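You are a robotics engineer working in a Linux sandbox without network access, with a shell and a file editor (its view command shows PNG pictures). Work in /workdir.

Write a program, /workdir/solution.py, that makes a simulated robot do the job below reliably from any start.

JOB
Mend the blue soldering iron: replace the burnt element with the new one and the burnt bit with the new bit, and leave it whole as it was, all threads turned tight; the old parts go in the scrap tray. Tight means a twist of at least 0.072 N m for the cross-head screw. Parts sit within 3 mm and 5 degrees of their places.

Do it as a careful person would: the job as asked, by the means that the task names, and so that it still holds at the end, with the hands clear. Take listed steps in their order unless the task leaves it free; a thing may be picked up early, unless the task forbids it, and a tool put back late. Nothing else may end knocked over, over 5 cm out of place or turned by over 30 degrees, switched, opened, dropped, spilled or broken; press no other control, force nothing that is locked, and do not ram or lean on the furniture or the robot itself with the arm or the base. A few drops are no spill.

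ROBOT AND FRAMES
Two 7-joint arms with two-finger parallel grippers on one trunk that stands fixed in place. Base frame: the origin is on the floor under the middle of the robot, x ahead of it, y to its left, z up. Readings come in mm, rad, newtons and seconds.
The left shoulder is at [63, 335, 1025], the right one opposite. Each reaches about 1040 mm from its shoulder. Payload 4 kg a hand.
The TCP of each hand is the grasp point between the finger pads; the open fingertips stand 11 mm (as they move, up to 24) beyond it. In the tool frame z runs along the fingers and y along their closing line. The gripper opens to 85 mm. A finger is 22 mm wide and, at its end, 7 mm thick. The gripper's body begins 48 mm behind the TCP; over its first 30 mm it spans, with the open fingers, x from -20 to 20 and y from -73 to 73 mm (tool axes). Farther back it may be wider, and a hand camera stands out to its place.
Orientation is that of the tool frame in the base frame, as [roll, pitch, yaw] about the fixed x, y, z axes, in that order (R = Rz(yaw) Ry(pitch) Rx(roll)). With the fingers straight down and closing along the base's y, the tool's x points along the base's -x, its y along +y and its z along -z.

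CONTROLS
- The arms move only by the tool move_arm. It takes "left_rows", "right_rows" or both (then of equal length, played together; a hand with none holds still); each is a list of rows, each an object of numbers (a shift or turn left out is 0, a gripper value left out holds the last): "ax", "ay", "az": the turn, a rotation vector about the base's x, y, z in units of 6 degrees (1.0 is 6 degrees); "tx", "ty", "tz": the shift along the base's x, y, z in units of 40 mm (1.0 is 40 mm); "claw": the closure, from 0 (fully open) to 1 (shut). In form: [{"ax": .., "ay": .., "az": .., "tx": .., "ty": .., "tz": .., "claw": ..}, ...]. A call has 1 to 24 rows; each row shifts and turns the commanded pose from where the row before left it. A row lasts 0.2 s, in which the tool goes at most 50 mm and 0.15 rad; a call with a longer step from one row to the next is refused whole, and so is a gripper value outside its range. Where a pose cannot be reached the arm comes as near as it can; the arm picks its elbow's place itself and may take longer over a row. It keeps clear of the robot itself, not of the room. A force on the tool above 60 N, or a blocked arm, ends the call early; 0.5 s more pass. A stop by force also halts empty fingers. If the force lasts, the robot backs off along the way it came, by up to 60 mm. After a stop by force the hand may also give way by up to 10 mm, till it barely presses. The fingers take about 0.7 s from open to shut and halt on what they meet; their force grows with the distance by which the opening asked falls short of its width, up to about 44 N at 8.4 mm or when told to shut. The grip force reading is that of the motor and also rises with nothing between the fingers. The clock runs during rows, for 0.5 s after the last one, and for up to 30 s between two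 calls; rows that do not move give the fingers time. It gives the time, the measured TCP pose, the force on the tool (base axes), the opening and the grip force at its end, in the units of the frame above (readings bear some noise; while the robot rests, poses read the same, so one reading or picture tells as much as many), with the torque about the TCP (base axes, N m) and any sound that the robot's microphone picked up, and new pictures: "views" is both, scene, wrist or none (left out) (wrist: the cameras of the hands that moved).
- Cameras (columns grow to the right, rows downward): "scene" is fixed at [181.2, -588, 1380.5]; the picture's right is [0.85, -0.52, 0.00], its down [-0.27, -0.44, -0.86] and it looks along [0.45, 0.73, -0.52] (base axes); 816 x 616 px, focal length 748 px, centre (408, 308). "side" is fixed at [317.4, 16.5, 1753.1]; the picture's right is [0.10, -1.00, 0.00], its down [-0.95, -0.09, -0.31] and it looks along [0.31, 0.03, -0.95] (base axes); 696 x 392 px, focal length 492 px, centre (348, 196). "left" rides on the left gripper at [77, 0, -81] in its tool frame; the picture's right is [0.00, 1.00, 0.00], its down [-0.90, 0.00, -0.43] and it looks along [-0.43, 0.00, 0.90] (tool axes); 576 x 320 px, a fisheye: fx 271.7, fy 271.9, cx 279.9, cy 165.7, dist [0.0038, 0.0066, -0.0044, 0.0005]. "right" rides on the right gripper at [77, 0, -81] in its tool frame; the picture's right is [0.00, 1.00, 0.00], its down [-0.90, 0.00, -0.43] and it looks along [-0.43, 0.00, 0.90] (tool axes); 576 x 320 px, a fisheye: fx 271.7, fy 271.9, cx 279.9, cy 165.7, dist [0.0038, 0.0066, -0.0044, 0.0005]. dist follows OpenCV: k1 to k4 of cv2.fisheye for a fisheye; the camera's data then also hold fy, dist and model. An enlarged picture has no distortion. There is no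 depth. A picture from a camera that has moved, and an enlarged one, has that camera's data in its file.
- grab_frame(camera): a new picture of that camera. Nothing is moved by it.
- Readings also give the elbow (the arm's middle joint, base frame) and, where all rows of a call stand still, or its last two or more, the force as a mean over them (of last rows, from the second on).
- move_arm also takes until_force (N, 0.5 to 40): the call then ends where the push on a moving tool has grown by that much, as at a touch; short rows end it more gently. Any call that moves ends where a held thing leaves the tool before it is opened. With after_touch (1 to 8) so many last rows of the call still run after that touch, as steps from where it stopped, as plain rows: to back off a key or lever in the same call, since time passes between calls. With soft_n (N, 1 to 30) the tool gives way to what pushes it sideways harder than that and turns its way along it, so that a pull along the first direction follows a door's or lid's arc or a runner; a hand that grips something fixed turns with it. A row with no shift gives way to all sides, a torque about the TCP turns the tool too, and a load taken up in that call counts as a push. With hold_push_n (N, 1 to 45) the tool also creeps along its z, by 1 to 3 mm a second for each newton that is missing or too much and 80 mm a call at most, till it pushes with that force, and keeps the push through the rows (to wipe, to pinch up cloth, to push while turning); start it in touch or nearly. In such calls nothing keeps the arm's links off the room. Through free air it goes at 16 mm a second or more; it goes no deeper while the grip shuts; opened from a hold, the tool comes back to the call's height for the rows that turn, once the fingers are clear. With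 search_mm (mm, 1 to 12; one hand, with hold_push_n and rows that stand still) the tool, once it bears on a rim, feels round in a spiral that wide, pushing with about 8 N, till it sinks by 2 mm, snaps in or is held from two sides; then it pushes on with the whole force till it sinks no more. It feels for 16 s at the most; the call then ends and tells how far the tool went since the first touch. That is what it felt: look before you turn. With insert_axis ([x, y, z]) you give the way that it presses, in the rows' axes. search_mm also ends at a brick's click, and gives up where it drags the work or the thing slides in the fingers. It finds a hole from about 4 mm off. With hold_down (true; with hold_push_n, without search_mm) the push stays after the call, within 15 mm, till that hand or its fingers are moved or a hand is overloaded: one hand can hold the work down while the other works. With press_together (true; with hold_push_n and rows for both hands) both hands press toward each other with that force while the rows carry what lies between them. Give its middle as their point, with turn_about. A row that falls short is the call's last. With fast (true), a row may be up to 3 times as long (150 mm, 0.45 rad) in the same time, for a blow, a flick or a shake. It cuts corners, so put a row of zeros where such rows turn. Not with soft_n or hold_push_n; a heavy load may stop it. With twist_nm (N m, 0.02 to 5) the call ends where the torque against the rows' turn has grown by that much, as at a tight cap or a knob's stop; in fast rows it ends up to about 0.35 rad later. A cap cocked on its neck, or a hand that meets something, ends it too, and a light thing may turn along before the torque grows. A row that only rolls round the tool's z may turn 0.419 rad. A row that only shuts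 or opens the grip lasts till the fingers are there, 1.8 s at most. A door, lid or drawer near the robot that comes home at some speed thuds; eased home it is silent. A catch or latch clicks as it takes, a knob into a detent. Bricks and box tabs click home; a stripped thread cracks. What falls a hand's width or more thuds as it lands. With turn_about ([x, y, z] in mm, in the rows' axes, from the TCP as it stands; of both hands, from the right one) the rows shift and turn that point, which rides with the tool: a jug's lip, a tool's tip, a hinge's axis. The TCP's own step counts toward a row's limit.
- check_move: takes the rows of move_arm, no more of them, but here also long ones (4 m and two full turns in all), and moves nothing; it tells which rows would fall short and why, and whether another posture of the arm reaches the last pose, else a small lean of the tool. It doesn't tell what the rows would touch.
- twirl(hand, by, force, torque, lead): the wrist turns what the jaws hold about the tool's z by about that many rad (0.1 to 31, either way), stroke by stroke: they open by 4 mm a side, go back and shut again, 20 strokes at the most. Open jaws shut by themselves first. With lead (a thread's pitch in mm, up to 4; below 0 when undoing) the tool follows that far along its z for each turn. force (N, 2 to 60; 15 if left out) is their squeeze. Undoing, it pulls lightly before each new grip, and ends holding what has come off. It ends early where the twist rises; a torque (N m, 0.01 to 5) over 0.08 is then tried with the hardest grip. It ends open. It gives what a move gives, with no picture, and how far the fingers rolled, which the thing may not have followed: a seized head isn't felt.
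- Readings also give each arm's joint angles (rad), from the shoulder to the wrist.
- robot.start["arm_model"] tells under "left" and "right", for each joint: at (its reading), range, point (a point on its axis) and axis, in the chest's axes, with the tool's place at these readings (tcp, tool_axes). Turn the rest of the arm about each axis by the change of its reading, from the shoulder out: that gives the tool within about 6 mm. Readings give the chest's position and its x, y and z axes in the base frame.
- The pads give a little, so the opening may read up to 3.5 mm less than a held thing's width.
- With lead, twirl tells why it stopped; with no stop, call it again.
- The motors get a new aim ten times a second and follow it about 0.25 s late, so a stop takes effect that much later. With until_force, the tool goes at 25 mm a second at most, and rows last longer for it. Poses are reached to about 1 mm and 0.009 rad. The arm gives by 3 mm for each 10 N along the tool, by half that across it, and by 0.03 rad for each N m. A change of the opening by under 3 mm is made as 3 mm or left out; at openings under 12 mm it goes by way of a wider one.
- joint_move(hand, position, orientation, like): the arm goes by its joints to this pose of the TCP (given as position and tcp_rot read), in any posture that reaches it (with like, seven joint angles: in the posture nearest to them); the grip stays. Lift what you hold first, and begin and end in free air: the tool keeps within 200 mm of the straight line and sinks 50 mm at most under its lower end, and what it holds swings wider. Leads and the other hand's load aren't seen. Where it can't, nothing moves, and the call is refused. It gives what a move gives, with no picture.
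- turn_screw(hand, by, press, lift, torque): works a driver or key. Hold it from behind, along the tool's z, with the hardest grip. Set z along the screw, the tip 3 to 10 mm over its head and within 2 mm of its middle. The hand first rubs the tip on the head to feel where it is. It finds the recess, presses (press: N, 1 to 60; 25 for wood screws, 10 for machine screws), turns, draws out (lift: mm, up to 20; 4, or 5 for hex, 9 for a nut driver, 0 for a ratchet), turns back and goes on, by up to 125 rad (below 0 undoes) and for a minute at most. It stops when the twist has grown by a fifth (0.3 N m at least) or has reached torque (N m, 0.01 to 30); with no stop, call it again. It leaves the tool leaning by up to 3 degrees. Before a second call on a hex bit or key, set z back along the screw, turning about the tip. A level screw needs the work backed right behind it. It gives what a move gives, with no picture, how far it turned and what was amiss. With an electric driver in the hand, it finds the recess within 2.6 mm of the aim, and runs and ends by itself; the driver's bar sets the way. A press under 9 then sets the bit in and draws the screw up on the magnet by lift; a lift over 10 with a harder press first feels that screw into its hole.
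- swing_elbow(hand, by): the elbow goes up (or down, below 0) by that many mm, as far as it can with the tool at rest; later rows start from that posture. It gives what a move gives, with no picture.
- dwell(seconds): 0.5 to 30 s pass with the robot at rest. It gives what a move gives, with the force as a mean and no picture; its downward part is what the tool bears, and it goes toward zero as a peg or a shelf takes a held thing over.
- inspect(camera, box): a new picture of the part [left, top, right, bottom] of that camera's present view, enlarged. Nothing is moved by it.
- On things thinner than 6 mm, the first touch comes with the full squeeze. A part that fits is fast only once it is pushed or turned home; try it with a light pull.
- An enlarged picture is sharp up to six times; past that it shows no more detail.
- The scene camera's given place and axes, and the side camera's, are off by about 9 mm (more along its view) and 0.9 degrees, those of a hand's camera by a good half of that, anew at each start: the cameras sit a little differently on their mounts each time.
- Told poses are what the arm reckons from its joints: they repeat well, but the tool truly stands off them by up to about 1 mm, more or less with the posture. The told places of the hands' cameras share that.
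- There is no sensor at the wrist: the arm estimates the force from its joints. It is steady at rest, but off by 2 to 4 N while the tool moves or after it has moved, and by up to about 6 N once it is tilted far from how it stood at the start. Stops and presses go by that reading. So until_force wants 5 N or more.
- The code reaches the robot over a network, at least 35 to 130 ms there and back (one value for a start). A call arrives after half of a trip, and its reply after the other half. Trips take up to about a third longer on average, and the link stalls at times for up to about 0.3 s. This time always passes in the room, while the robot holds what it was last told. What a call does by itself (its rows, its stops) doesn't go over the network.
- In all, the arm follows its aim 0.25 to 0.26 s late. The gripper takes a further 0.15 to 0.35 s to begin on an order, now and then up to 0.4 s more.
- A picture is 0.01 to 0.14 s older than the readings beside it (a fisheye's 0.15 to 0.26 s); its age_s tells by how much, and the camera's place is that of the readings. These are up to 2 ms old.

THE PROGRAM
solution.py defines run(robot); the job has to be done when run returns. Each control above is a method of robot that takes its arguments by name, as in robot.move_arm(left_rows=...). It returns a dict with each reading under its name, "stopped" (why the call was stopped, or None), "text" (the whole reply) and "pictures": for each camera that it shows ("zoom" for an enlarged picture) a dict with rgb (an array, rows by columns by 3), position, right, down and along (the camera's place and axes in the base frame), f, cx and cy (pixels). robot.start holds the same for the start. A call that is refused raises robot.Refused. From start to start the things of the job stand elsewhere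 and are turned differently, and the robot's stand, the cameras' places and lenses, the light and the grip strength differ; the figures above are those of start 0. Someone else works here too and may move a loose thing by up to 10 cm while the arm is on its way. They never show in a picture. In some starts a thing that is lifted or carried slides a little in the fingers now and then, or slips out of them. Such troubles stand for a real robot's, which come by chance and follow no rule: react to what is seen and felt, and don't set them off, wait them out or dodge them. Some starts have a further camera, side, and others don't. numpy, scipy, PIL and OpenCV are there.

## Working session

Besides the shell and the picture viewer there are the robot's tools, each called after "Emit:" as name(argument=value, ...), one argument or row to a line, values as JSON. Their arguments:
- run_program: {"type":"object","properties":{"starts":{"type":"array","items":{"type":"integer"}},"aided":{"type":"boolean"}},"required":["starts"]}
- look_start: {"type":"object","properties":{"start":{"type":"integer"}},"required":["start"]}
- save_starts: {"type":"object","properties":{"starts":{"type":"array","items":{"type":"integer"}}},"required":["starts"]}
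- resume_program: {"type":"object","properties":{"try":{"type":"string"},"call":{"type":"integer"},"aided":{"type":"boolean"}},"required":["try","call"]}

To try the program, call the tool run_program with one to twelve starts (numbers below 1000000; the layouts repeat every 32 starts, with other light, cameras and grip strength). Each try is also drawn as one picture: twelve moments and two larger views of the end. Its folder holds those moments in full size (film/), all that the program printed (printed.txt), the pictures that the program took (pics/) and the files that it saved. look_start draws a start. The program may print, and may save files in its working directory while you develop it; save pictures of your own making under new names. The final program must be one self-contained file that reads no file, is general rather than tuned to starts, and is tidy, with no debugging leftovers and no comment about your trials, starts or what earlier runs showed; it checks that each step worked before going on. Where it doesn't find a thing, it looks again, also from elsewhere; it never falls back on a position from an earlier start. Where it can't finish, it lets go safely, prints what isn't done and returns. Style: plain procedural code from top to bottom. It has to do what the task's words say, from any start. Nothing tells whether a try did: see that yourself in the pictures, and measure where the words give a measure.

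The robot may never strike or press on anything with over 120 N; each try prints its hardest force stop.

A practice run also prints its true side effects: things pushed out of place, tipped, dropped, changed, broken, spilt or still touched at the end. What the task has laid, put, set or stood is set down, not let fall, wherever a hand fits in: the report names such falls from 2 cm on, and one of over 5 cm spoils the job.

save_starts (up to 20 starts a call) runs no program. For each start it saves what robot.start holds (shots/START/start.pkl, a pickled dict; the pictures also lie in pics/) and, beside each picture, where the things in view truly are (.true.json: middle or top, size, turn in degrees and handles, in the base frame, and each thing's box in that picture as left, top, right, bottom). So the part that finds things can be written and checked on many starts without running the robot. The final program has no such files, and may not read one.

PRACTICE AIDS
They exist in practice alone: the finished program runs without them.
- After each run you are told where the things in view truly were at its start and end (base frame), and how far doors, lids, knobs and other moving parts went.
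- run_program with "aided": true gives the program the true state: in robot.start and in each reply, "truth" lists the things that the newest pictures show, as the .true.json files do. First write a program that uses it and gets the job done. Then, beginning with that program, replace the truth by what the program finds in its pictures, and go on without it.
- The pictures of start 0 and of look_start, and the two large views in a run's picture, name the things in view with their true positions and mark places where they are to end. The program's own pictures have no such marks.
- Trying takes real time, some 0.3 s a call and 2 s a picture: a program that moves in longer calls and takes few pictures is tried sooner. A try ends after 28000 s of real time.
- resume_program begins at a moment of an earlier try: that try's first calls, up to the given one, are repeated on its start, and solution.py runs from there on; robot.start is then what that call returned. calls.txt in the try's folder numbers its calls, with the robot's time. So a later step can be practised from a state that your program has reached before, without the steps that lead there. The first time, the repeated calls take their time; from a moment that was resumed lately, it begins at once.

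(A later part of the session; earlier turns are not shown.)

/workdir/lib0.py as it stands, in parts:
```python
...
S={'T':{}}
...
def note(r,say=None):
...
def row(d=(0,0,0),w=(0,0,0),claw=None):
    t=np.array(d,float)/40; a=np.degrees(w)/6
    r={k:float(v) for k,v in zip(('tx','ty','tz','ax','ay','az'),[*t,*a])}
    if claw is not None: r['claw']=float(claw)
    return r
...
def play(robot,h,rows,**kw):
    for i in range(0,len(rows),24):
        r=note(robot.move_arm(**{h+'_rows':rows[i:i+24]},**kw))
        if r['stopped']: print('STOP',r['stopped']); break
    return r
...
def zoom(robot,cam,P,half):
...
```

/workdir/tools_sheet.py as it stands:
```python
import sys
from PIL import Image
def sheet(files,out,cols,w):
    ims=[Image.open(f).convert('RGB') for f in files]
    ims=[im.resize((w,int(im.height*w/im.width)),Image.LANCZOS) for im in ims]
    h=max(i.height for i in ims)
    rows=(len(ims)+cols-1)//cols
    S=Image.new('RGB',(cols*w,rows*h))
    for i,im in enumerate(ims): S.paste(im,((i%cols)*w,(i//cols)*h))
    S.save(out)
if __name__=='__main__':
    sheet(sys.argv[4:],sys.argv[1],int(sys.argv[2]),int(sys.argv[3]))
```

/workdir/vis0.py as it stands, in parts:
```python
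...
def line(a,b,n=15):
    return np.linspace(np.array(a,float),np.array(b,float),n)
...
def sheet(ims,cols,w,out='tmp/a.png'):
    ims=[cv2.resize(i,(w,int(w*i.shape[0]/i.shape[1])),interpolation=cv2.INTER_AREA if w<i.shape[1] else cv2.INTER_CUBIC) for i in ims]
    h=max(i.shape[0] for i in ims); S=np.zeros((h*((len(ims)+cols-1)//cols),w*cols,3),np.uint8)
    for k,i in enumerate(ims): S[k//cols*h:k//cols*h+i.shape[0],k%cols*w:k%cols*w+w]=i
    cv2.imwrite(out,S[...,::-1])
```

```bash
cd /workdir; cut -c1-220 runs/015_start0/printed.txt
```

```text
  aim 431.4 tip [605.18 117.73 899.19] F [-0.4, -0.6, -2.6] M [0.1, -0.18, 0.14] q7 -2.197 | screw (98.0, [877.0, 896.0])  []
  aim 432.2 tip [604.28 118.23 895.89] F [0.2, 0.6, -1.6] M [-0.14, 0.09, 0.09] q7 -2.196 | screw (98.0, [877.0, 896.0])  []
down 433.6 tip [604.5  117.94 895.13] F [-2.6, 1.9, 8.2] M [-0.24, 0.09, -0.06] q7 -2.194 | screw (98.0, [877.0, 896.0])  []
fast 439.1 tip [601.47 118.65 891.91] F [-3.4, -0.6, 4.2] M [-0.01, 0.25, 0.22] q7 2.093 | screw (27.0, [877.0, 896.0])  []
up 440.0 tip [604.8  119.39 899.83] F [0.3, 0.1, -3.7] M [-0.23, -0.14, -0.01] q7 2.094 | screw (27.0, [877.0, 896.0])  []
back 445.6 tip [605.53 119.23 900.75] F [0.0, -1.2, -1.9] M [0.17, -0.17, 0.05] q7 -2.173 | screw (27.0, [877.0, 896.0])  []
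  aim 446.4 tip [604.86 118.18 898.45] F [-0.3, -1.4, -0.9] M [-0.12, -0.18, 0.16] q7 -2.178 | screw (27.0, [877.0, 896.0])  []
  aim 447.3 tip [605.26 118.18 896.25] F [0.7, -2.0, -0.2] M [0.16, -0.14, 0.13] q7 -2.176 | screw (27.0, [877.0, 896.0])  []
down 448.7 tip [605.56 118.05 894.82] F [-1.7, -0.8, 6.8] M [0.17, -0.09, 0.12] q7 -2.176 | screw (27.0, [877.0, 896.0])  []
fast 454.2 tip [600.11 116.15 888.67] F [-3.1, -1.2, -0.5] M [-0.41, 0.01, -0.13] q7 2.126 | screw (-30.0, [877.0, 896.0])  []
up 455.2 tip [604.95 118.36 901.63] F [-1.1, 0.9, -2.8] M [-0.32, -0.41, 0.07] q7 2.122 | screw (-30.0, [877.0, 896.0])  []
back 460.6 tip [604.02 118.2  901.88] F [-0.9, -0.6, -1.7] M [-0.13, -0.14, -0.06] q7 -2.19 | screw (-30.0, [877.0, 896.0])  []
  aim 461.4 tip [604.6  118.79 898.15] F [-1.8, -1.5, -1.4] M [0.05, -0.31, 0.35] q7 -2.187 | screw (-30.0, [877.0, 896.0])  []
  aim 462.3 tip [604.9  118.49 895.95] F [-1.7, -1.8, -0.6] M [-0.02, -0.31, 0.1] q7 -2.187 | screw (-30.0, [877.0, 896.0])  []
down 463.7 tip [605.13 118.45 895.04] F [-3.0, -1.0, 6.7] M [0.03, -0.43, 0.24] q7 -2.185 | screw (-30.0, [877.0, 896.0])  []
fast 469.2 tip [605.07 114.51 889.96] F [-0.2, -3.7, -3.1] M [-0.32, -0.2, -0.02] q7 2.115 | screw (-45.0, [877.0, 896.0])  []
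up 470.2 tip [605.97 117.99 901.53] F [-2.4, 0.0, -2.3] M [-0.18, -0.42, -0.07] q7 2.114 | screw (-45.0, [877.0, 896.0])  []
back 475.7 tip [604.88 117.04 901.7 ] F [0.2, 0.6, -2.6] M [-0.39, -0.12, 0.12] q7 -2.194 | screw (-45.0, [877.0, 896.0])  []
  aim 476.5 tip [605.08 118.74 899.3 ] F [-0.2, -0.5, -2.2] M [-0.03, -0.26, 0.2] q7 -2.19 | screw (-45.0, [877.0, 896.0])  []
  aim 477.4 tip [603.83 117.66 895.26] F [-0.9, 0.0, -1.4] M [-0.05, 0.04, 0.02] q7 -2.19 | screw (-45.0, [877.0, 896.0])  []
down 478.8 tip [603.81 115.74 893.25] F [-3.3, -0.1, 4.8] M [-0.39, -0.21, 0.11] q7 -2.185 | screw (-45.0, [877.0, 896.0])  []
fast 484.2 tip [604.4  120.52 891.55] F [-1.9, 3.6, 3.9] M [-0.03, -0.14, 0.04] q7 2.1 | screw (115.0, [876.0, 895.0])  []
up 485.2 tip [602.9  117.2  900.12] F [0.3, -0.2, -1.4] M [-0.31, -0.06, -0.05] q7 2.112 | screw (114.0, [876.0, 895.0])  []
back 490.6 tip [603.95 115.51 900.3 ] F [0.2, -1.5, -2.8] M [0.11, 0.06, 0.13] q7 -2.199 | screw (114.0, [876.0, 895.0])  []
  aim 491.5 tip [604.25 118.37 897.94] F [0.4, -1.3, -1.3] M [0.09, -0.02, -0.15] q7 -2.192 | screw (114.0, [876.0, 895.0])  []
  aim 492.4 tip [604.75 117.87 895.34] F [1.0, -1.2, -1.5] M [-0.09, 0.05, -0.06] q7 -2.192 | screw (114.0, [876.0, 895.0])  []
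down 493.8 tip [603.9  118.48 891.4 ] F [-0.9, 0.5, 5.6] M [-0.01, 0.21, 0.04] q7 -2.19 | screw (114.0, [876.0, 895.0])  []
fast 499.3 tip [604.35 120.68 890.9 ] F [-1.5, -0.3, 3.3] M [0.38, 0.09, 0.07] q7 2.082 | screw (-153.0, [876.0, 895.0])  []
up 500.3 tip [604.4  118.48 899.68] F [-0.4, 0.5, -1.8] M [-0.21, -0.18, -0.02] q7 2.091 | screw (-153.0, [876.0, 895.0])  []
back 505.7 tip [604.82 118.74 899.5 ] F [-0.6, 1.0, -1.5] M [-0.36, -0.11, -0.13] q7 -2.169 | screw (-153.0, [876.0, 895.0])  []
  aim 506.6 tip [604.64 117.59 898.84] F [-0.7, 1.3, -1.4] M [-0.36, -0.06, 0.09] q7 -2.171 | screw (-153.0, [876.0, 895.0])  []
  aim 507.4 tip [605.46 118.93 894.84] F [-0.2, 0.5, -1.4] M [-0.21, -0.11, -0.04] q7 -2.168 | screw (-153.0, [876.0, 895.0])  []
down 508.8 tip [605.16 118.91 892.58] F [-0.5, 0.7, 4.7] M [-0.03, 0.02, -0.03] q7 -2.164 | screw (-153.0, [876.0, 895.0])  []
fast 514.3 tip [604.59 120.74 890.34] F [-0.3, 1.8, 3.2] M [0.11, -0.03, 0.19] q7 2.117 | screw (-63.0, [875.0, 894.0])  []
up 515.2 tip [604.02 118.38 899.93] F [0.1, 0.6, -0.9] M [-0.27, 0.05, -0.09] q7 2.126 | screw (-63.0, [875.0, 894.0])  []
back 520.7 tip [604.83 118.08 899.86] F [-0.5, -0.5, -1.1] M [-0.05, -0.01, 0.12] q7 -2.182 | screw (-63.0, [875.0, 894.0])  []
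  aim 521.5 tip [605.09 118.14 896.68] F [-1.5, -0.4, -1.5] M [-0.12, -0.31, 0.29] q7 -2.18 | screw (-63.0, [875.0, 894.0])  []
  aim 522.4 tip [605.23 118.08 893.96] F [-1.6, 0.1, -0.5] M [-0.15, -0.22, 0.26] q7 -2.178 | screw (-63.0, [875.0, 894.0])  []
down 523.8 tip [604.03 118.48 890.36] F [-1.9, 0.5, 4.7] M [-0.04, -0.02, 0.16] q7 -2.176 | screw (-64.0, [875.0, 894.0])  []
fast 529.3 tip [604.73 120.57 889.43] F [-0.2, 0.4, 1.1] M [0.25, -0.16, 0.12] q7 2.11 | screw (27.0, [875.0, 894.0])  []
up 530.3 tip [603.23 117.5  898.9 ] F [-1.1, -0.8, -2.7] M [-0.17, -0.31, -0.24] q7 2.115 | screw (27.0, [875.0, 894.0])  []
back 535.7 tip [603.55 117.81 899.4 ] F [-1.3, -0.4, 0.1] M [-0.06, -0.34, 0.08] q7 -2.19 | screw (27.0, [875.0, 894.0])  []
  aim 536.5 tip [605.25 118.11 896.6 ] F [-1.3, -1.1, -0.3] M [0.13, -0.36, 0.28] q7 -2.187 | screw (27.0, [875.0, 894.0])  []
  aim 537.4 tip [604.68 118.32 894.53] F [0.0, -0.7, -0.4] M [0.01, -0.15, 0.13] q7 -2.185 | screw (27.0, [875.0, 894.0])  []
down 538.8 tip [603.97 118.48 889.68] F [-1.1, -0.2, 4.1] M [-0.13, 0.02, 0.15] q7 -2.183 | screw (26.0, [875.0, 894.0])  []
fast 544.2 tip [604.58 120.79 889.18] F [0.9, 0.6, 2.0] M [0.48, 0.04, 0.09] q7 2.096 | screw (117.0, [874.0, 893.0])  []
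up 545.2 tip [604.31 117.19 899.07] F [-0.1, -1.0, -2.4] M [-0.19, -0.04, 0.0] q7 2.107 | screw (117.0, [874.0, 893.0])  []
back 550.7 tip [603.59 118.23 899.59] F [-0.4, 1.1, -0.7] M [-0.39, -0.01, 0.03] q7 -2.197 | screw (117.0, [874.0, 893.0])  []
real 162.8920600414276
```

```bash
cd /workdir; python3 tools_sheet.py tmp/a.png 5 380 runs/015_start0/pics/*zoom.png
```

```text
(no output)
```

View /workdir/tmp/a.png

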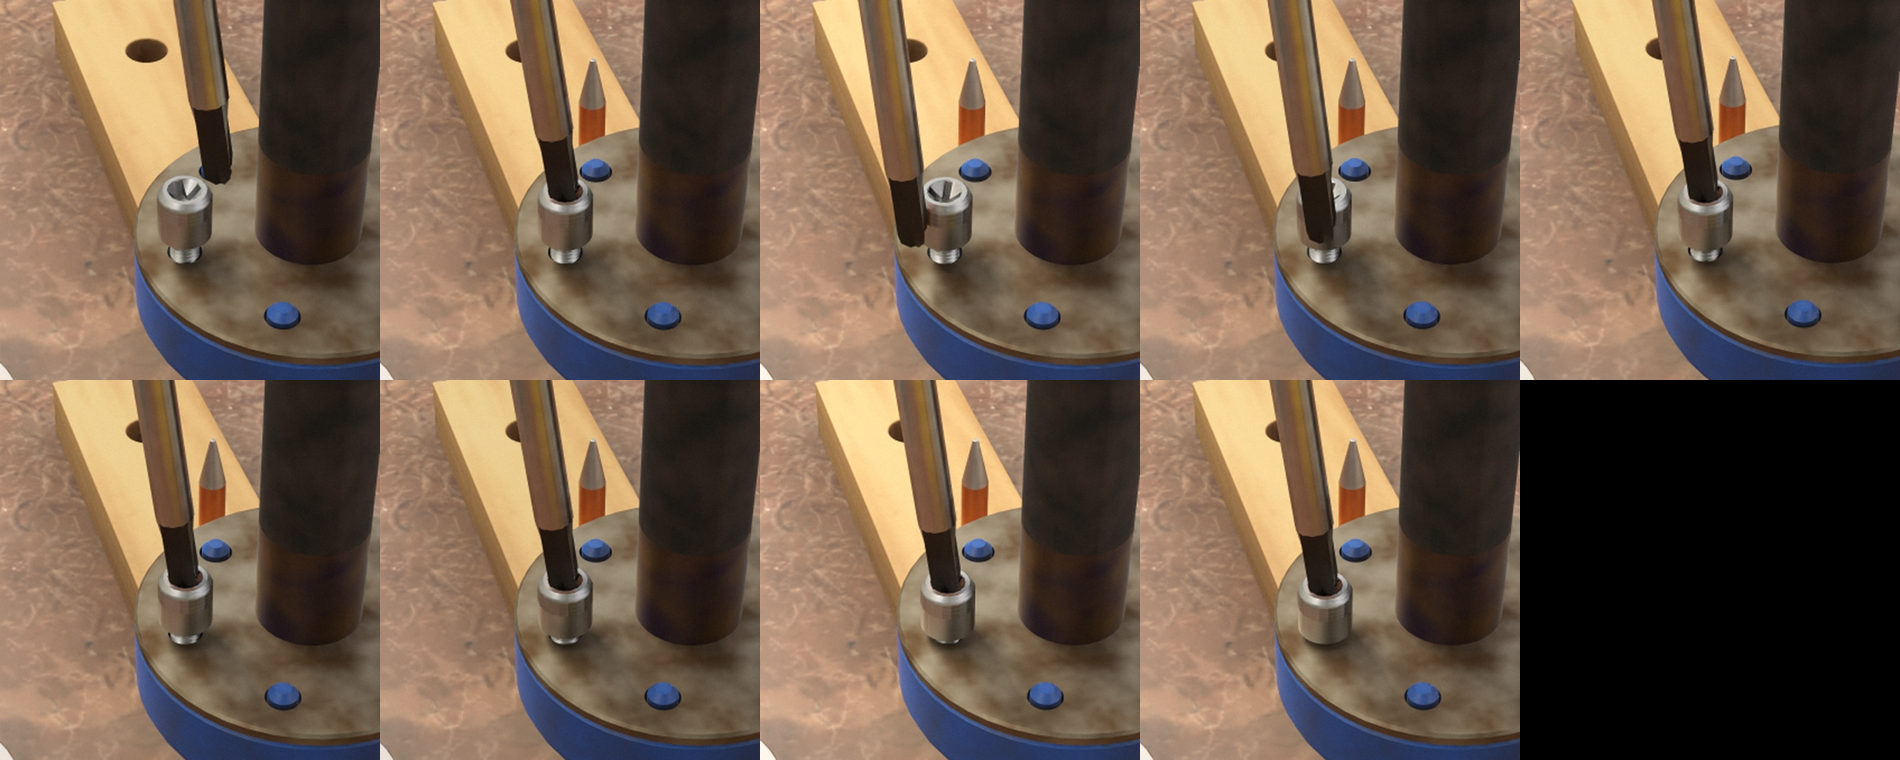

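```bash
cd /workdir; cat > e.py <<'EOF'
tip=np.array([-4.8,0.7,156.4])
def tipnow():
    return S['left'][0]+S['left'][1]@tip
def sc():
    for t in S['truth']:
        if t['name']=='cross-head screw' and t['centre'][0]<615: S['sc']=t
    return S['sc']
def b2(r,tag):
    t=sc()
    print(tag,r['time_s'],'tip',tipnow(),'F',r['left_wrist_force'],'M',r['left_moment'],'q7',r['left_joint angles'][6],'| screw',t and (t['yaw'],t['tilt'],t['foot_top_z']),r['stopped'] or '',[l for l in r['text'].split('\n') if 'sound' in l or 'heard' in l or 'crack' in l])
def spin(robot,ax,ang,dz,n,**kw):
    return play(robot,'left',[row((0,0,dz/n),ax*ang/n)]*n+[row()]*2,turn_about=[float(v) for v in S['left'][1]@tip],**kw)
def run(robot):
    global tip
    note(robot.start)
    t0=time.time()
    tip=tip+S['left'][1].T@[-.8,1.4,0]
    c=np.array([603.2,119.9,893.])
    L=Rot.from_rotvec(np.radians(6)*np.array([-0.36,-0.93,0])).as_matrix()
    ax=L@Z
    play(robot,'left',[row((0,0,5))])
    zoom(robot,'right',c,25)
    n=0
    for k in range(16):
        top=sc()['foot_top_z'][1]
        for dz in (4,1):
            r=play(robot,'left',[row(np.array([*c[:2],top+dz])-tipnow())])
        b2(r,'  aim')
        if k in(0,3): zoom(robot,'left',tipnow(),30); zoom(robot,'left',tipnow()+[0,0,70],60); zoom(robot,'right',c,25)
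        r=play(robot,'left',[row((0,0,-4-1.5*n))]*2+[row()]*2); b2(r,'down')
        if top<=891:
            for j in range(18):
                r=spin(robot,ax,-np.pi/12,-0.03,2); b2(r,'   step')
            n+=1
        else:
            r=spin(robot,ax,-1.5*np.pi,-0.6,21,fast=True); b2(r,'fast')
        zoom(robot,'right',c,25)
        r=play(robot,'left',[row((0,0,12+3*n))])
        r=spin(robot,ax,1.5*np.pi,0,21,fast=True)
        if n==3: break
    print('real',time.time()-t0)
EOF
cat lib0.py e.py > solution.py
```

```text
(no output)
```

Emit:
resume_program(
  try="runs/012_start0",
  call=136,
  aided=true,
)

```text
start 0: the program ran to its end; ended at 526 s after 150 calls; force stops 0; side effects: bay screwdriver is still touched; picture: runs/016_start0/film.png
truly, at the start (base frame, mm): new element middle [552.0, 212.0, 789.0], turned 19.0 degrees; new bit middle [655.0, 275.0, 777.0], turned -89.0 degrees; cross-head screw middle [636.0, 101.0, 882.0], turned -90.0 degrees; cross-head screw middle [603.0, 120.0, 882.0], turned -90.0 degrees; burnt element middle [625.0, 120.0, 918.0], turned -90.0 degrees; burnt bit middle [625.0, 120.0, 977.0], turned -90.0 degrees; iron scrap top [656.0, -192.0, 744.0], turned -108.0 degrees
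truly, at the end (base frame, mm): new element middle [552.0, 212.0, 789.0], turned 19.0 degrees; new bit middle [655.0, 275.0, 777.0], turned -89.0 degrees; cross-head screw middle [636.0, 101.0, 882.0], turned -90.0 degrees; cross-head screw middle [636.0, 139.0, 882.0], turned -90.0 degrees; cross-head screw middle [603.0, 120.0, 882.0], turned -151.0 degrees; burnt element middle [625.0, 120.0, 918.0], turned -90.0 degrees; burnt bit middle [623.0, -165.0, 748.0], turned -74.0 degrees; cross screwdriver middle [593.0, 132.0, 1002.0], turned -54.0 degrees; screw block middle [726.0, -1.0, 751.0], turned -124.0 degrees; scrap tray middle [656.0, -191.0, 752.0], turned -108.0 degrees; spares block middle [654.0, 320.0, 751.0], turned -89.0 degrees; white mains cord middle [792.0, 292.0, 745.0]; leaflet middle [965.0, 31.0, 873.0], turned -96.0 degrees
 F [-2.7, -0.1, 16.1] M [0.07, 0.03, 0.14] q7 -2.162 | screw (-151.0, 0, [872.0, 891.0])  []
   step 495.3 tip [603.   119.48 890.71] F [-2.5, -0.3, 15.1] M [0.02, 0.51, 0.05] q7 -1.927 | screw (-151.0, 0, [872.0, 891.0])  []
   step 496.7 tip [602.88 119.29 890.65] F [-5.0, 0.3, 15.6] M [-0.04, 0.24, 0.09] q7 -1.688 | screw (-151.0, 0, [872.0, 891.0])  []
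   step 498.2 tip [603.87 118.38 890.13] F [-4.9, -1.5, 14.5] M [0.17, -0.1, 0.12] q7 -1.449 | screw (-151.0, 0, [872.0, 891.0])  []
   step 499.6 tip [603.57 119.26 889.87] F [-5.0, -1.9, 14.5] M [0.11, 0.09, 0.1] q7 -1.208 | screw (-151.0, 0, [872.0, 891.0])  []
   step 501.0 tip [603.38 120.41 889.96] F [-6.9, 0.3, 12.8] M [0.09, -0.11, 0.08] q7 -0.972 | screw (-151.0, 0, [872.0, 891.0])  []
   step 502.5 tip [603.3  121.32 889.81] F [-5.1, 0.3, 14.4] M [0.25, 0.17, 0.06] q7 -0.738 | screw (-151.0, 0, [872.0, 891.0])  []
   step 503.9 tip [603.98 122.42 889.45] F [-5.4, 2.1, 14.3] M [-0.07, 0.09, -0.05] q7 -0.503 | screw (-151.0, 0, [872.0, 891.0])  []
   step 505.4 tip [607.15 122.12 884.24] F [-2.0, 1.4, 4.2] M [-0.01, -0.62, -0.02] q7 -0.265 | screw (-151.0, 0, [872.0, 891.0])  []
   step 506.8 tip [607.14 122.24 884.01] F [-0.4, 1.3, 5.2] M [-0.24, -0.36, -0.03] q7 -0.035 | screw (-151.0, 0, [872.0, 891.0])  []
   step 508.2 tip [607.73 121.99 884.18] F [0.1, 0.1, 7.4] M [-0.07, -0.46, 0.09] q7 0.211 | screw (-151.0, 0, [872.0, 891.0])  []
   step 509.6 tip [607.91 121.75 884.19] F [-0.1, -0.6, 7.4] M [0.08, -0.3, 0.14] q7 0.45 | screw (-151.0, 0, [872.0, 891.0])  []
   step 511.1 tip [608.92 121.32 884.33] F [0.5, -0.2, 6.6] M [-0.16, -0.61, 0.06] q7 0.688 | screw (-151.0, 0, [872.0, 891.0])  []
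   step 512.5 tip [609.89 120.66 884.49] F [2.4, -1.9, 4.9] M [-0.27, -0.46, -0.04] q7 0.929 | screw (-151.0, 0, [872.0, 891.0])  []
   step 513.9 tip [610.51 119.92 884.48] F [1.7, -2.3, 5.3] M [-0.43, -0.52, 0.08] q7 1.166 | screw (-151.0, 0, [872.0, 891.0])  []
   step 515.4 tip [612.55 120.32 881.21] F [3.4, -3.3, 0.2] M [-0.3, -0.79, 0.13] q7 1.412 | screw (-151.0, 0, [872.0, 891.0])  []
   step 516.8 tip [613.13 119.58 881.45] F [3.5, -4.5, -1.7] M [-0.82, -0.67, -0.01] q7 1.651 | screw (-151.0, 0, [872.0, 891.0])  []
   step 518.2 tip [611.98 126.6  881.75] F [2.5, -0.7, 2.7] M [-0.04, -0.46, 0.22] q7 1.89 | screw (-151.0, 0, [872.0, 891.0])  []
   step 519.7 tip [612.09 126.11 881.8 ] F [0.8, -0.8, 2.0] M [0.06, -0.92, -0.01] q7 2.129 | screw (-151.0, 0, [872.0, 891.0])  []
real 536.6463792324066
```

```bash
cd /workdir; cut -c1-190 runs/016_start0/printed.txt; python3 tools_sheet.py tmp/a.png 6 320 runs/016_start0/pics/*zoom.png
```

```text
  aim 270.3 tip [602.89 120.53 897.09] F [-1.2, 0.3, 0.9] M [-0.35, -0.12, 0.17] q7 -2.133 | screw (99.0, 0, [877.0, 896.0])  []
down 272.2 tip [603.42 121.42 894.35] F [-2.7, 3.0, 8.5] M [-0.13, 0.02, 0.11] q7 -2.135 | screw (114.0, 2, [877.0, 897.0])  []
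fast 277.6 tip [600.23 119.91 891.93] F [-4.0, 0.6, 4.2] M [-0.11, 0.06, -0.05] q7 2.147 | screw (-76.0, 0, [877.0, 896.0])  []
  aim 285.8 tip [603.02 119.49 897.08] F [-1.1, -1.9, -0.5] M [0.14, -0.2, -0.04] q7 -2.149 | screw (-76.0, 0, [877.0, 896.0])  []
down 287.2 tip [603.58 119.67 894.95] F [-2.1, -1.0, 7.2] M [-0.03, -0.08, -0.13] q7 -2.147 | screw (-76.0, 0, [877.0, 896.0])  []
fast 292.6 tip [600.71 119.65 891.68] F [-5.2, 1.4, 4.2] M [-0.18, -0.05, -0.08] q7 2.15 | screw (106.0, 0, [876.0, 895.0])  []
  aim 300.8 tip [603.68 119.85 895.14] F [0.3, -0.1, -0.7] M [-0.12, -0.03, 0.27] q7 -2.154 | screw (106.0, 0, [876.0, 895.0])  []
down 302.2 tip [603.74 119.85 894.64] F [-0.4, 0.8, 8.8] M [-0.03, 0.13, 0.25] q7 -2.15 | screw (106.0, 0, [876.0, 895.0])  []
fast 307.7 tip [601.13 119.28 891.22] F [-2.0, 1.1, 2.4] M [-0.13, -0.07, 0.03] q7 2.135 | screw (-70.0, 0, [876.0, 895.0])  []
  aim 315.8 tip [603.45 119.33 896.54] F [-0.4, -2.4, -1.0] M [0.08, 0.01, 0.19] q7 -2.161 | screw (-70.0, 0, [876.0, 895.0])  []
down 317.6 tip [603.54 120.08 893.79] F [-1.4, -0.4, 5.0] M [-0.13, -0.07, 0.11] q7 -2.157 | screw (-70.0, 0, [876.0, 895.0])  []
fast 323.1 tip [601.48 119.71 890.66] F [-2.6, -0.4, 3.9] M [0.01, 0.08, -0.07] q7 2.142 | screw (111.0, 0, [876.0, 895.0])  []
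  aim 331.3 tip [603.62 119.89 895.07] F [-1.1, -2.3, -1.4] M [-0.12, -0.11, 0.02] q7 -2.166 | screw (111.0, 0, [876.0, 895.0])  []
down 332.8 tip [602.7  121.6  890.67] F [-1.7, 0.4, 3.9] M [-0.03, -0.11, 0.21] q7 -2.171 | screw (111.0, 0, [876.0, 895.0])  []
fast 338.2 tip [601.64 119.91 890.22] F [-2.5, 0.7, 5.6] M [-0.37, 0.05, 0.04] q7 2.138 | screw (-159.0, 0, [875.0, 894.0])  []
  aim 346.4 tip [603.08 119.74 895.25] F [-2.3, 0.8, -0.8] M [-0.27, -0.49, 0.16] q7 -2.164 | screw (-159.0, 0, [875.0, 894.0])  []
down 347.8 tip [603.44 120.85 890.05] F [-3.3, 1.2, 3.6] M [-0.1, -0.49, 0.03] q7 -2.164 | screw (-159.0, 0, [875.0, 894.0])  []
fast 353.2 tip [602.09 119.96 889.65] F [-2.1, 0.0, 3.9] M [0.02, 0.17, -0.05] q7 2.126 | screw (-69.0, 0, [875.0, 894.0])  []
  aim 361.4 tip [603.14 119.14 894.17] F [-0.1, 0.3, -2.5] M [-0.1, -0.07, 0.01] q7 -2.176 | screw (-69.0, 0, [875.0, 894.0])  []
down 362.9 tip [603.27 120.55 889.65] F [-0.8, 0.6, 3.2] M [-0.02, -0.28, 0.0] q7 -2.173 | screw (-69.0, 0, [875.0, 894.0])  []
fast 368.3 tip [602.36 119.93 888.84] F [-1.2, -0.7, 3.5] M [0.37, 0.03, 0.08] q7 2.115 | screw (22.0, 0, [874.0, 893.0])  []
  aim 376.4 tip [603.07 118.7  894.4 ] F [-1.4, -1.0, 0.1] M [0.06, -0.41, 0.09] q7 -2.187 | screw (22.0, 0, [874.0, 893.0])  []
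down 377.8 tip [604.39 117.57 889.08] F [-1.8, -1.1, 3.7] M [-0.14, -0.32, 0.17] q7 -2.183 | screw (22.0, 0, [874.0, 893.0])  []
fast 383.3 tip [605.42 121.33 888.66] F [-0.1, 1.8, 2.1] M [0.26, -0.35, 0.02] q7 2.101 | screw (117.0, 0, [873.0, 892.0])  []
  aim 391.7 tip [603.28 120.01 893.45] F [0.3, 0.1, -0.8] M [-0.08, -0.18, 0.25] q7 -2.194 | screw (115.0, 0, [873.0, 892.0])  []
down 393.1 tip [604.51 118.23 888.62] F [-0.4, -1.5, 3.5] M [-0.23, -0.12, 0.12] q7 -2.189 | screw (114.0, 0, [873.0, 892.0])  []
fast 398.6 tip [604.89 121.12 887.89] F [0.6, 0.7, 2.4] M [0.17, -0.34, -0.1] q7 2.086 | screw (-153.0, 0, [873.0, 892.0])  []
  aim 406.7 tip [602.52 119.22 893.31] F [-0.3, 0.9, -2.9] M [-0.37, -0.06, -0.2] q7 -2.173 | screw (-156.0, 0, [873.0, 892.0])  []
down 408.1 tip [604.06 118.17 887.83] F [-0.3, -0.5, 1.7] M [-0.44, -0.19, 0.01] q7 -2.166 | screw (-156.0, 0, [873.0, 892.0])  []
fast 413.6 tip [604.37 120.39 888.25] F [-0.7, 0.6, 3.7] M [0.05, -0.18, 0.87] q7 2.093 | screw (-58.0, 0, [872.0, 891.0])  []
  aim 421.6 tip [603.2  120.19 892.7 ] F [-0.5, 0.5, -0.9] M [-0.2, -0.28, -0.01] q7 -2.182 | screw (-58.0, 0, [872.0, 891.0])  []
down 423.1 tip [602.94 118.56 888.24] F [-1.2, 0.0, 4.4] M [-0.39, -0.01, 0.09] q7 -2.178 | screw (-58.0, 0, [872.0, 891.0])  []
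   step 424.5 tip [602.6  118.58 888.66] F [-1.7, 0.1, 6.0] M [-0.07, -0.1, 0.11] q7 -1.939 | screw (-62.0, 0, [872.0, 891.0])  []
   step 425.9 tip [602.68 118.61 888.36] F [-2.4, -0.7, 5.6] M [-0.15, -0.06, 0.0] q7 -1.702 | screw (-62.0, 0, [872.0, 891.0])  []
   step 427.4 tip [602.42 118.79 888.37] F [-1.7, -0.8, 4.0] M [-0.24, 0.17, 0.07] q7 -1.457 | screw (-62.0, 0, [872.0, 891.0])  []
   step 428.8 tip [602.36 119.09 888.32] F [-2.4, 0.8, 4.4] M [-0.32, 0.26, -0.02] q7 -1.232 | screw (-62.0, 0, [872.0, 891.0])  []
   step 430.2 tip [601.85 119.39 888.28] F [-3.7, 1.0, 2.2] M [-0.26, -0.1, -0.17] q7 -0.986 | screw (-62.0, 0, [872.0, 891.0])  []
   step 431.7 tip [601.99 119.75 887.56] F [-1.9, -1.2, 4.8] M [0.06, 0.16, 0.25] q7 -0.747 | screw (-62.0, 0, [872.0, 891.0])  []
   step 433.1 tip [601.98 119.67 887.51] F [-3.6, -0.1, 5.5] M [-0.31, -0.04, 0.96] q7 -0.545 | screw (-73.0, 0, [872.0, 891.0])  []
   step 434.6 tip [602.5  120.13 887.58] F [-0.1, 0.5, 6.1] M [-0.46, 0.53, 1.09] q7 -0.309 | screw (-88.0, 0, [872.0, 891.0])  []
   step 436.0 tip [603.24 120.23 887.54] F [1.9, -0.7, 3.9] M [-0.2, 0.46, 1.1] q7 -0.077 | screw (-102.0, 0, [872.0, 891.0])  []
   step 437.4 tip [603.61 120.19 887.79] F [-0.2, -0.2, 3.5] M [-0.39, 0.05, 1.68] q7 0.152 | screw (-116.0, 0, [872.0, 891.0])  []
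   step 438.9 tip [603.75 118.59 888.2 ] F [-0.5, -0.5, 3.2] M [-0.53, -0.01, 1.37] q7 0.405 | screw (-121.0, 0, [872.0, 891.0])  []
   step 440.3 tip [603.27 119.44 888.18] F [-1.2, -1.2, 3.4] M [-0.18, 0.15, 1.48] q7 0.635 | screw (-121.0, 0, [872.0, 891.0])  []
   step 441.7 tip [604.44 117.96 888.44] F [-0.1, -0.5, 4.8] M [-0.41, 0.05, 1.2] q7 0.883 | screw (-121.0, 0, [872.0, 891.0])  []
   step 443.2 tip [603.98 117.17 888.92] F [1.2, -2.6, 6.7] M [0.05, 0.12, 0.47] q7 1.141 | screw (-121.0, 0, [872.0, 891.0])  []
   step 444.6 tip [602.68 117.4  888.28] F [-0.9, -0.9, 6.4] M [-0.18, 0.15, -0.04] q7 1.393 | screw (-121.0, 0, [872.0, 891.0])  []
   step 446.0 tip [603.76 116.29 888.1 ] F [-1.2, -1.7, 5.3] M [-0.42, -0.3, 0.7] q7 1.611 | screw (-122.0, 0, [872.0, 891.0])  []
   step 447.4 tip [604.2  118.68 888.24] F [0.9, -4.3, 3.8] M [0.02, 0.03, 1.27] q7 1.843 | screw (-122.0, 0, [872.0, 891.0])  []
   step 448.9 tip [604.03 120.17 888.61] F [0.0, -1.0, 4.5] M [0.13, 0.1, 0.64] q7 2.087 | screw (-123.0, 0, [872.0, 891.0])  []
  aim 457.0 tip [603.69 121.14 892.55] F [-1.4, -0.6, -3.0] M [-0.17, -0.28, 0.14] q7 -2.169 | screw (-123.0, 0, [872.0, 891.0])  []
down 458.4 tip [604.3  120.71 889.75] F [-3.9, 0.0, 10.3] M [0.05, -0.1, 0.15] q7 -2.168 | screw (-123.0, 0, [872.0, 891.0])  []
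   step 459.9 tip [603.32 118.78 888.46] F [-3.0, -1.4, 8.4] M [0.02, 0.2, 0.11] q7 -1.927 | screw (-123.0, 0, [872.0, 891.0])  []
   step 461.3 tip [602.83 118.86 888.7 ] F [-2.4, 1.2, 8.2] M [-0.53, 0.3, 0.11] q7 -1.682 | screw (-123.0, 0, [872.0, 891.0])  []
   step 462.7 tip [602.35 118.76 888.35] F [-3.1, -0.6, 10.7] M [-0.29, 0.41, -0.22] q7 -1.449 | screw (-123.0, 0, [872.0, 891.0])  []
   step 464.1 tip [602.09 118.89 888.67] F [-5.1, 0.5, 9.7] M [-0.22, 0.18, -0.03] q7 -1.208 | screw (-123.0, 0, [872.0, 891.0])  []
   step 465.6 tip [602.09 119.32 888.04] F [-4.9, -0.4, 7.0] M [0.19, -0.05, -0.06] q7 -0.974 | screw (-123.0, 0, [872.0, 891.0])  []
   step 467.0 tip [604.14 120.06 887.57] F [-1.1, -2.4, 6.9] M [0.15, 0.44, 1.51] q7 -0.784 | screw (-124.0, 0, [872.0, 891.0])  []
   step 468.4 tip [604.67 119.59 887.63] F [-1.4, -0.1, 7.8] M [-0.26, 0.08, 1.49] q7 -0.55 | screw (-137.0, 0, [872.0, 891.0])  []
   step 469.9 tip [604.24 118.91 887.57] F [-3.8, -1.8, 8.0] M [-0.17, 0.02, 1.53] q7 -0.314 | screw (-147.0, 0, [872.0, 891.0])  []
   step 471.3 tip [604.38 119.68 887.71] F [-1.7, -0.1, 9.0] M [-0.09, 0.38, 1.25] q7 -0.068 | screw (-148.0, 0, [872.0, 891.0])  []
   step 472.7 tip [607.49 117.64 888.42] F [-0.2, -0.8, 5.8] M [-0.44, -0.23, 0.95] q7 0.176 | screw (-149.0, 0, [872.0, 891.0])  []
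   step 474.2 tip [607.15 114.44 888.36] F [-1.0, -3.4, 6.5] M [-0.35, -0.33, 0.36] q7 0.438 | screw (-149.0, 0, [872.0, 891.0])  []
   step 475.6 tip [606.67 116.94 888.18] F [-1.2, -0.9, 5.7] M [-0.54, -0.14, 1.18] q7 0.661 | screw (-149.0, 0, [872.0, 891.0])  []
   step 477.0 tip [604.81 115.28 888.08] F [-1.7, -2.8, 4.6] M [-0.65, 0.19, 1.3] q7 0.895 | screw (-149.0, 0, [872.0, 891.0])  []
   step 478.5 tip [606.89 119.47 888.09] F [-1.3, -0.5, 6.4] M [-0.36, 0.06, 1.17] q7 1.133 | screw (-150.0, 0, [872.0, 891.0])  []
   step 479.9 tip [608.31 118.81 888.41] F [1.2, -0.1, 7.3] M [-0.74, 0.27, 1.04] q7 1.379 | screw (-151.0, 0, [872.0, 891.0])  []
   step 481.3 tip [603.96 117.09 888.26] F [-3.9, -0.4, 9.2] M [-0.41, 0.4, 0.34] q7 1.639 | screw (-151.0, 0, [872.0, 891.0])  []
   step 482.8 tip [604.83 119.74 887.92] F [-3.9, -0.7, 7.7] M [0.23, 0.19, 0.13] q7 1.88 | screw (-151.0, 0, [872.0, 891.0])  []
   step 484.2 tip [606.55 119.76 887.93] F [-3.4, 1.3, 8.5] M [-0.18, -0.07, 0.72] q7 2.098 | screw (-151.0, 0, [872.0, 891.0])  []
  aim 492.4 tip [602.71 119.59 892.11] F [0.9, -0.9, -1.3] M [-0.09, -0.03, 0.15] q7 -2.168 | screw (-151.0, 0, [872.0, 891.0])  []
down 493.8 tip [603.51 119.64 890.56] F [-2.7, -0.1, 16.1] M [0.07, 0.03, 0.14] q7 -2.162 | screw (-151.0, 0, [872.0, 891.0])  []
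   step 495.3 tip [603.   119.48 890.71] F [-2.5, -0.3, 15.1] M [0.02, 0.51, 0.05] q7 -1.927 | screw (-151.0, 0, [872.0, 891.0])  []
   step 496.7 tip [602.88 119.29 890.65] F [-5.0, 0.3, 15.6] M [-0.04, 0.24, 0.09] q7 -1.688 | screw (-151.0, 0, [872.0, 891.0])  []
   step 498.2 tip [603.87 118.38 890.13] F [-4.9, -1.5, 14.5] M [0.17, -0.1, 0.12] q7 -1.449 | screw (-151.0, 0, [872.0, 891.0])  []
   step 499.6 tip [603.57 119.26 889.87] F [-5.0, -1.9, 14.5] M [0.11, 0.09, 0.1] q7 -1.208 | screw (-151.0, 0, [872.0, 891.0])  []
   step 501.0 tip [603.38 120.41 889.96] F [-6.9, 0.3, 12.8] M [0.09, -0.11, 0.08] q7 -0.972 | screw (-151.0, 0, [872.0, 891.0])  []
   step 502.5 tip [603.3  121.32 889.81] F [-5.1, 0.3, 14.4] M [0.25, 0.17, 0.06] q7 -0.738 | screw (-151.0, 0, [872.0, 891.0])  []
   step 503.9 tip [603.98 122.42 889.45] F [-5.4, 2.1, 14.3] M [-0.07, 0.09, -0.05] q7 -0.503 | screw (-151.0, 0, [872.0, 891.0])  []
   step 505.4 tip [607.15 122.12 884.24] F [-2.0, 1.4, 4.2] M [-0.01, -0.62, -0.02] q7 -0.265 | screw (-151.0, 0, [872.0, 891.0])  []
   step 506.8 tip [607.14 122.24 884.01] F [-0.4, 1.3, 5.2] M [-0.24, -0.36, -0.03] q7 -0.035 | screw (-151.0, 0, [872.0, 891.0])  []
   step 508.2 tip [607.73 121.99 884.18] F [0.1, 0.1, 7.4] M [-0.07, -0.46, 0.09] q7 0.211 | screw (-151.0, 0, [872.0, 891.0])  []
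   step 509.6 tip [607.91 121.75 884.19] F [-0.1, -0.6, 7.4] M [0.08, -0.3, 0.14] q7 0.45 | screw (-151.0, 0, [872.0, 891.0])  []
   step 511.1 tip [608.92 121.32 884.33] F [0.5, -0.2, 6.6] M [-0.16, -0.61, 0.06] q7 0.688 | screw (-151.0, 0, [872.0, 891.0])  []
   step 512.5 tip [609.89 120.66 884.49] F [2.4, -1.9, 4.9] M [-0.27, -0.46, -0.04] q7 0.929 | screw (-151.0, 0, [872.0, 891.0])  []
   step 513.9 tip [610.51 119.92 884.48] F [1.7, -2.3, 5.3] M [-0.43, -0.52, 0.08] q7 1.166 | screw (-151.0, 0, [872.0, 891.0])  []
   step 515.4 tip [612.55 120.32 881.21] F [3.4, -3.3, 0.2] M [-0.3, -0.79, 0.13] q7 1.412 | screw (-151.0, 0, [872.0, 891.0])  []
   step 516.8 tip [613.13 119.58 881.45] F [3.5, -4.5, -1.7] M [-0.82, -0.67, -0.01] q7 1.651 | screw (-151.0, 0, [872.0, 891.0])  []
   step 518.2 tip [611.98 126.6  881.75] F [2.5, -0.7, 2.7] M [-0.04, -0.46, 0.22] q7 1.89 | screw (-151.0, 0, [872.0, 891.0])  []
   step 519.7 tip [612.09 126.11 881.8 ] F [0.8, -0.8, 2.0] M [0.06, -0.92, -0.01] q7 2.129 | screw (-151.0, 0, [872.0, 891.0])  []
real 536.6463792324066
```

View /workdir/tmp/a.png

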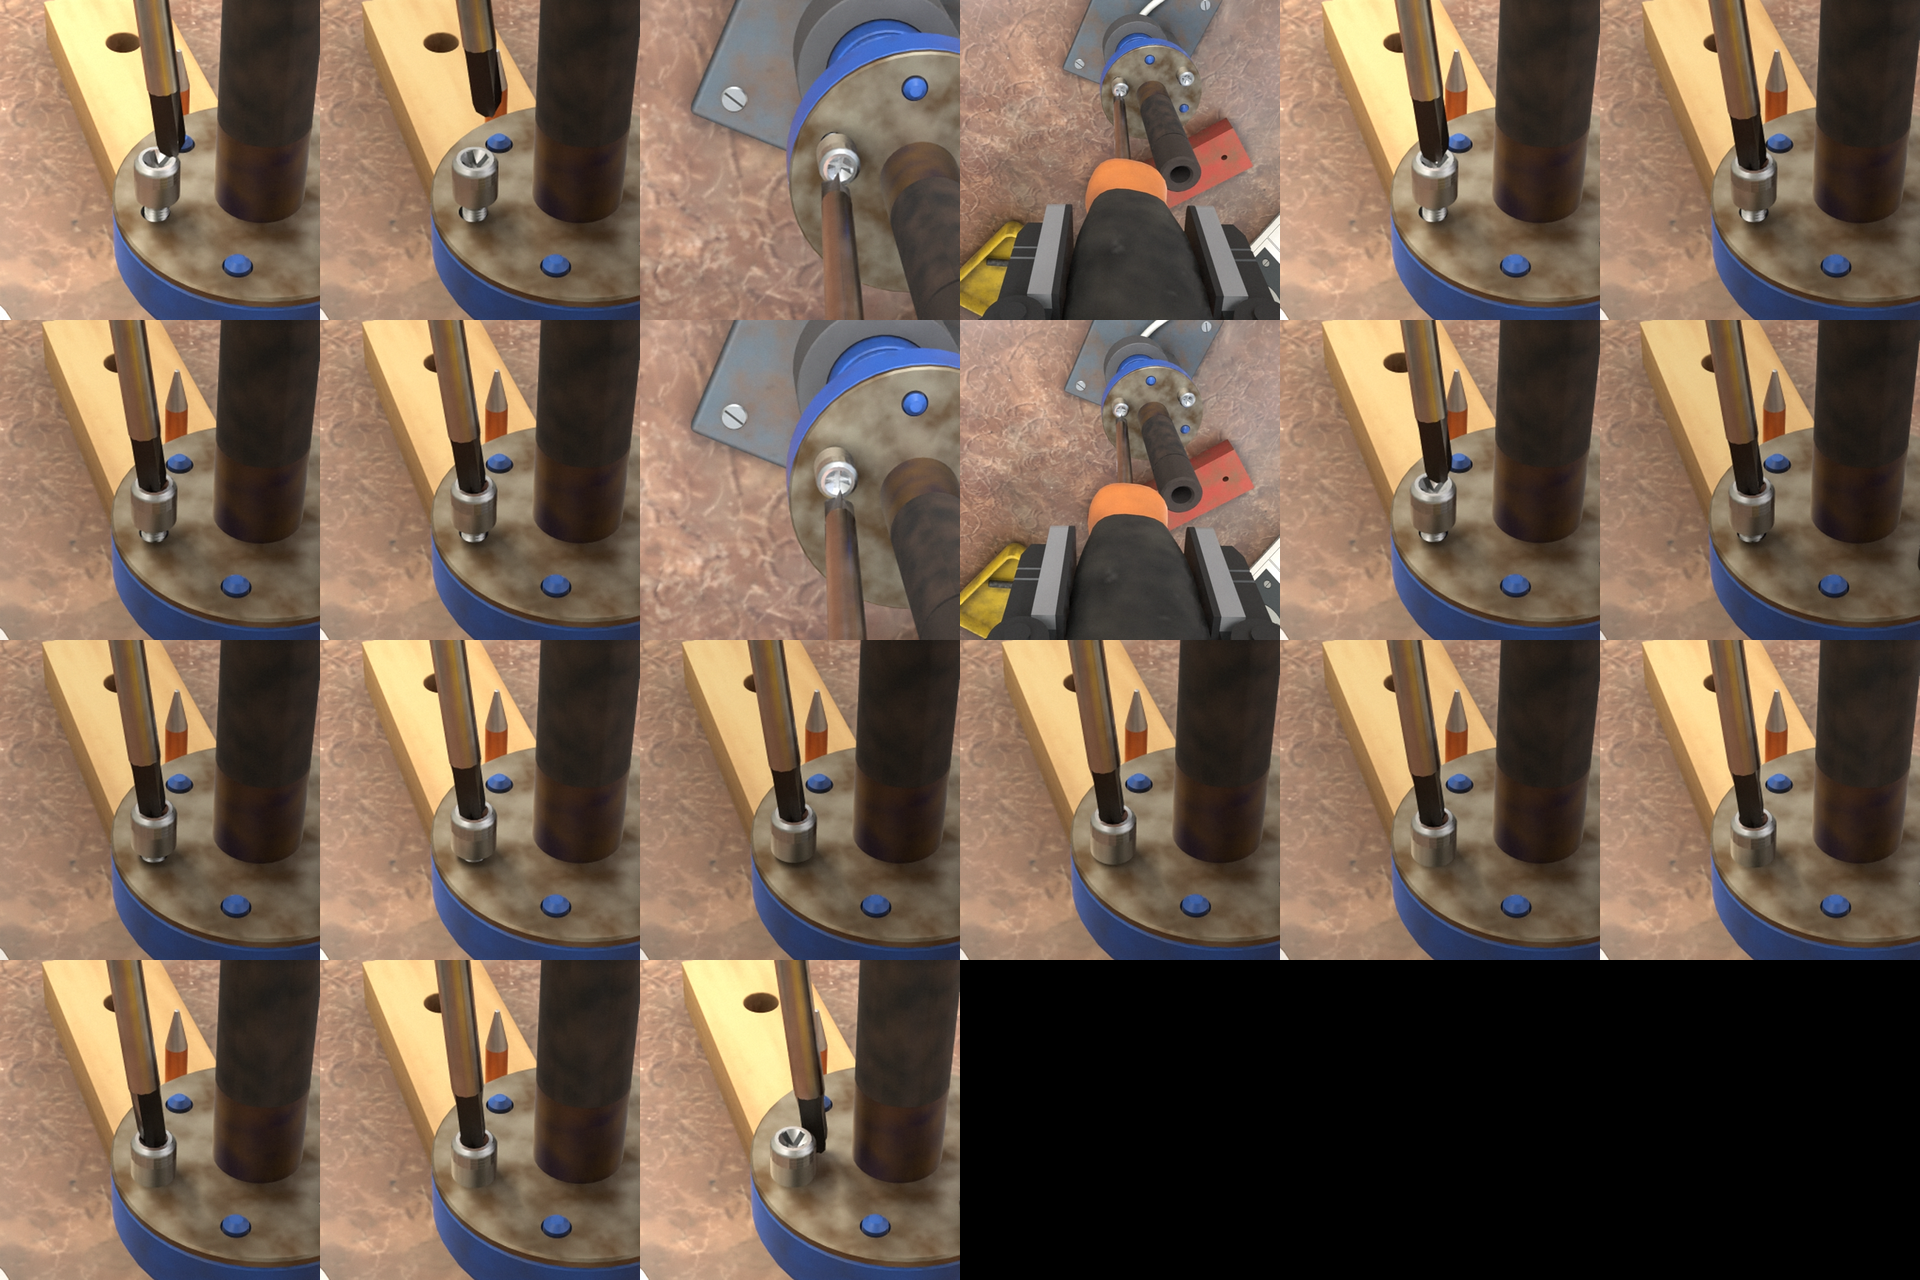

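```bash
cd /workdir; cat > t1.py <<'EOF'
import json,cv2,numpy as np
from vis0 import sheet
def top(f,z,c,yaw,half=(100,45),s=0.2):
    j=json.load(open(f+'.json')); im=cv2.imread(f+'.png')[...,::-1]
    A=np.array([j['right'],j['down'],j['along']]).T; C=np.array(j['position'])
    K=np.array([[j['f'],0,j['cx']-.5],[0,j['f'],j['cy']-.5],[0,0,1]])
    a=np.radians(yaw); u=np.array([np.cos(a),np.sin(a),0]); v=np.array([np.sin(a),-np.cos(a),0])
    o=np.array([*c,z])-u*half[0]-v*half[1]
    H=K@A.T@np.column_stack([u*s,v*s,o-C])
    out=cv2.warpPerspective(im,H,(int(2*half[0]/s),int(2*half[1]/s)),flags=cv2.INTER_CUBIC|cv2.WARP_INVERSE_MAP).copy()
    for k in range(-half[0],half[0]+1,10): cv2.line(out,(int((k+half[0])/s),0),(int((k+half[0])/s),25 if k else 50),(0,255,0),1)
    return out
sheet([top('runs/004_start0/pics/029_zoom',762,(726,-1),-124),top('runs/004_start0/pics/003_zoom',762,(654,320),-89,(100,45))],1,1000)
EOF
python3 t1.py; python3 -c "
import pickle
d=pickle.load(open('shots/0/start.pkl','rb')); print(d.keys()); print(d['arm_model']['left'])"
```

```text
dict_keys(['stopped', 'text', 'time_s', 'left_position', 'left_tcp_rot', 'left_wrist_force', 'left_moment', 'left_gripper_width', 'left_gripper_force', 'left_joint angles', 'left_elbow', 'right_position', 'right_tcp_rot', 'right_wrist_force', 'right_moment', 'right_gripper_width', 'right_gripper_force', 'right_joint angles', 'right_elbow', 'chest position', 'chest axes', 'pictures', 'arm_model'])
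{'at': [0.51016, -0.00785, 0.01623, 1.38108, -0.00017, 1.76941, 2.64871], 'range': [[-3.05433, 3.05433], [-2.19911, 2.19911], [-3.05433, 3.05433], [0.03491, 2.53073], [-3.05433, 3.05433], [-2.04204, 2.04204], [-3.05433, 3.05433]], 'point': [[60.0, 330.0, -128.4], [62.6, 334.7, 0.0], [64.3, 341.1, 210.4], [59.8, 336.3, 420.7], [236.7, 233.8, 461.7], [328.1, 184.4, 482.5], [327.9, 184.3, 315.0]], 'axis': [[0.0, 0.0, -1.0], [0.4883, 0.8727, 0.0], [-0.0069, 0.0039, 1.0], [0.474, 0.8805, -0.0001], [0.8634, -0.4648, 0.1964], [0.474, 0.8805, -0.0003], [-0.001, 0.0002, -1.0]], 'slides': [False, False, False, False, False, False, False], 'tcp': [327.7, 184.3, 173.0], 'tool_axes': [[-1.0, 0.0011, 0.001], [0.0011, 1.0, 0.0002], [-0.001, 0.0002, -1.0]]}
```

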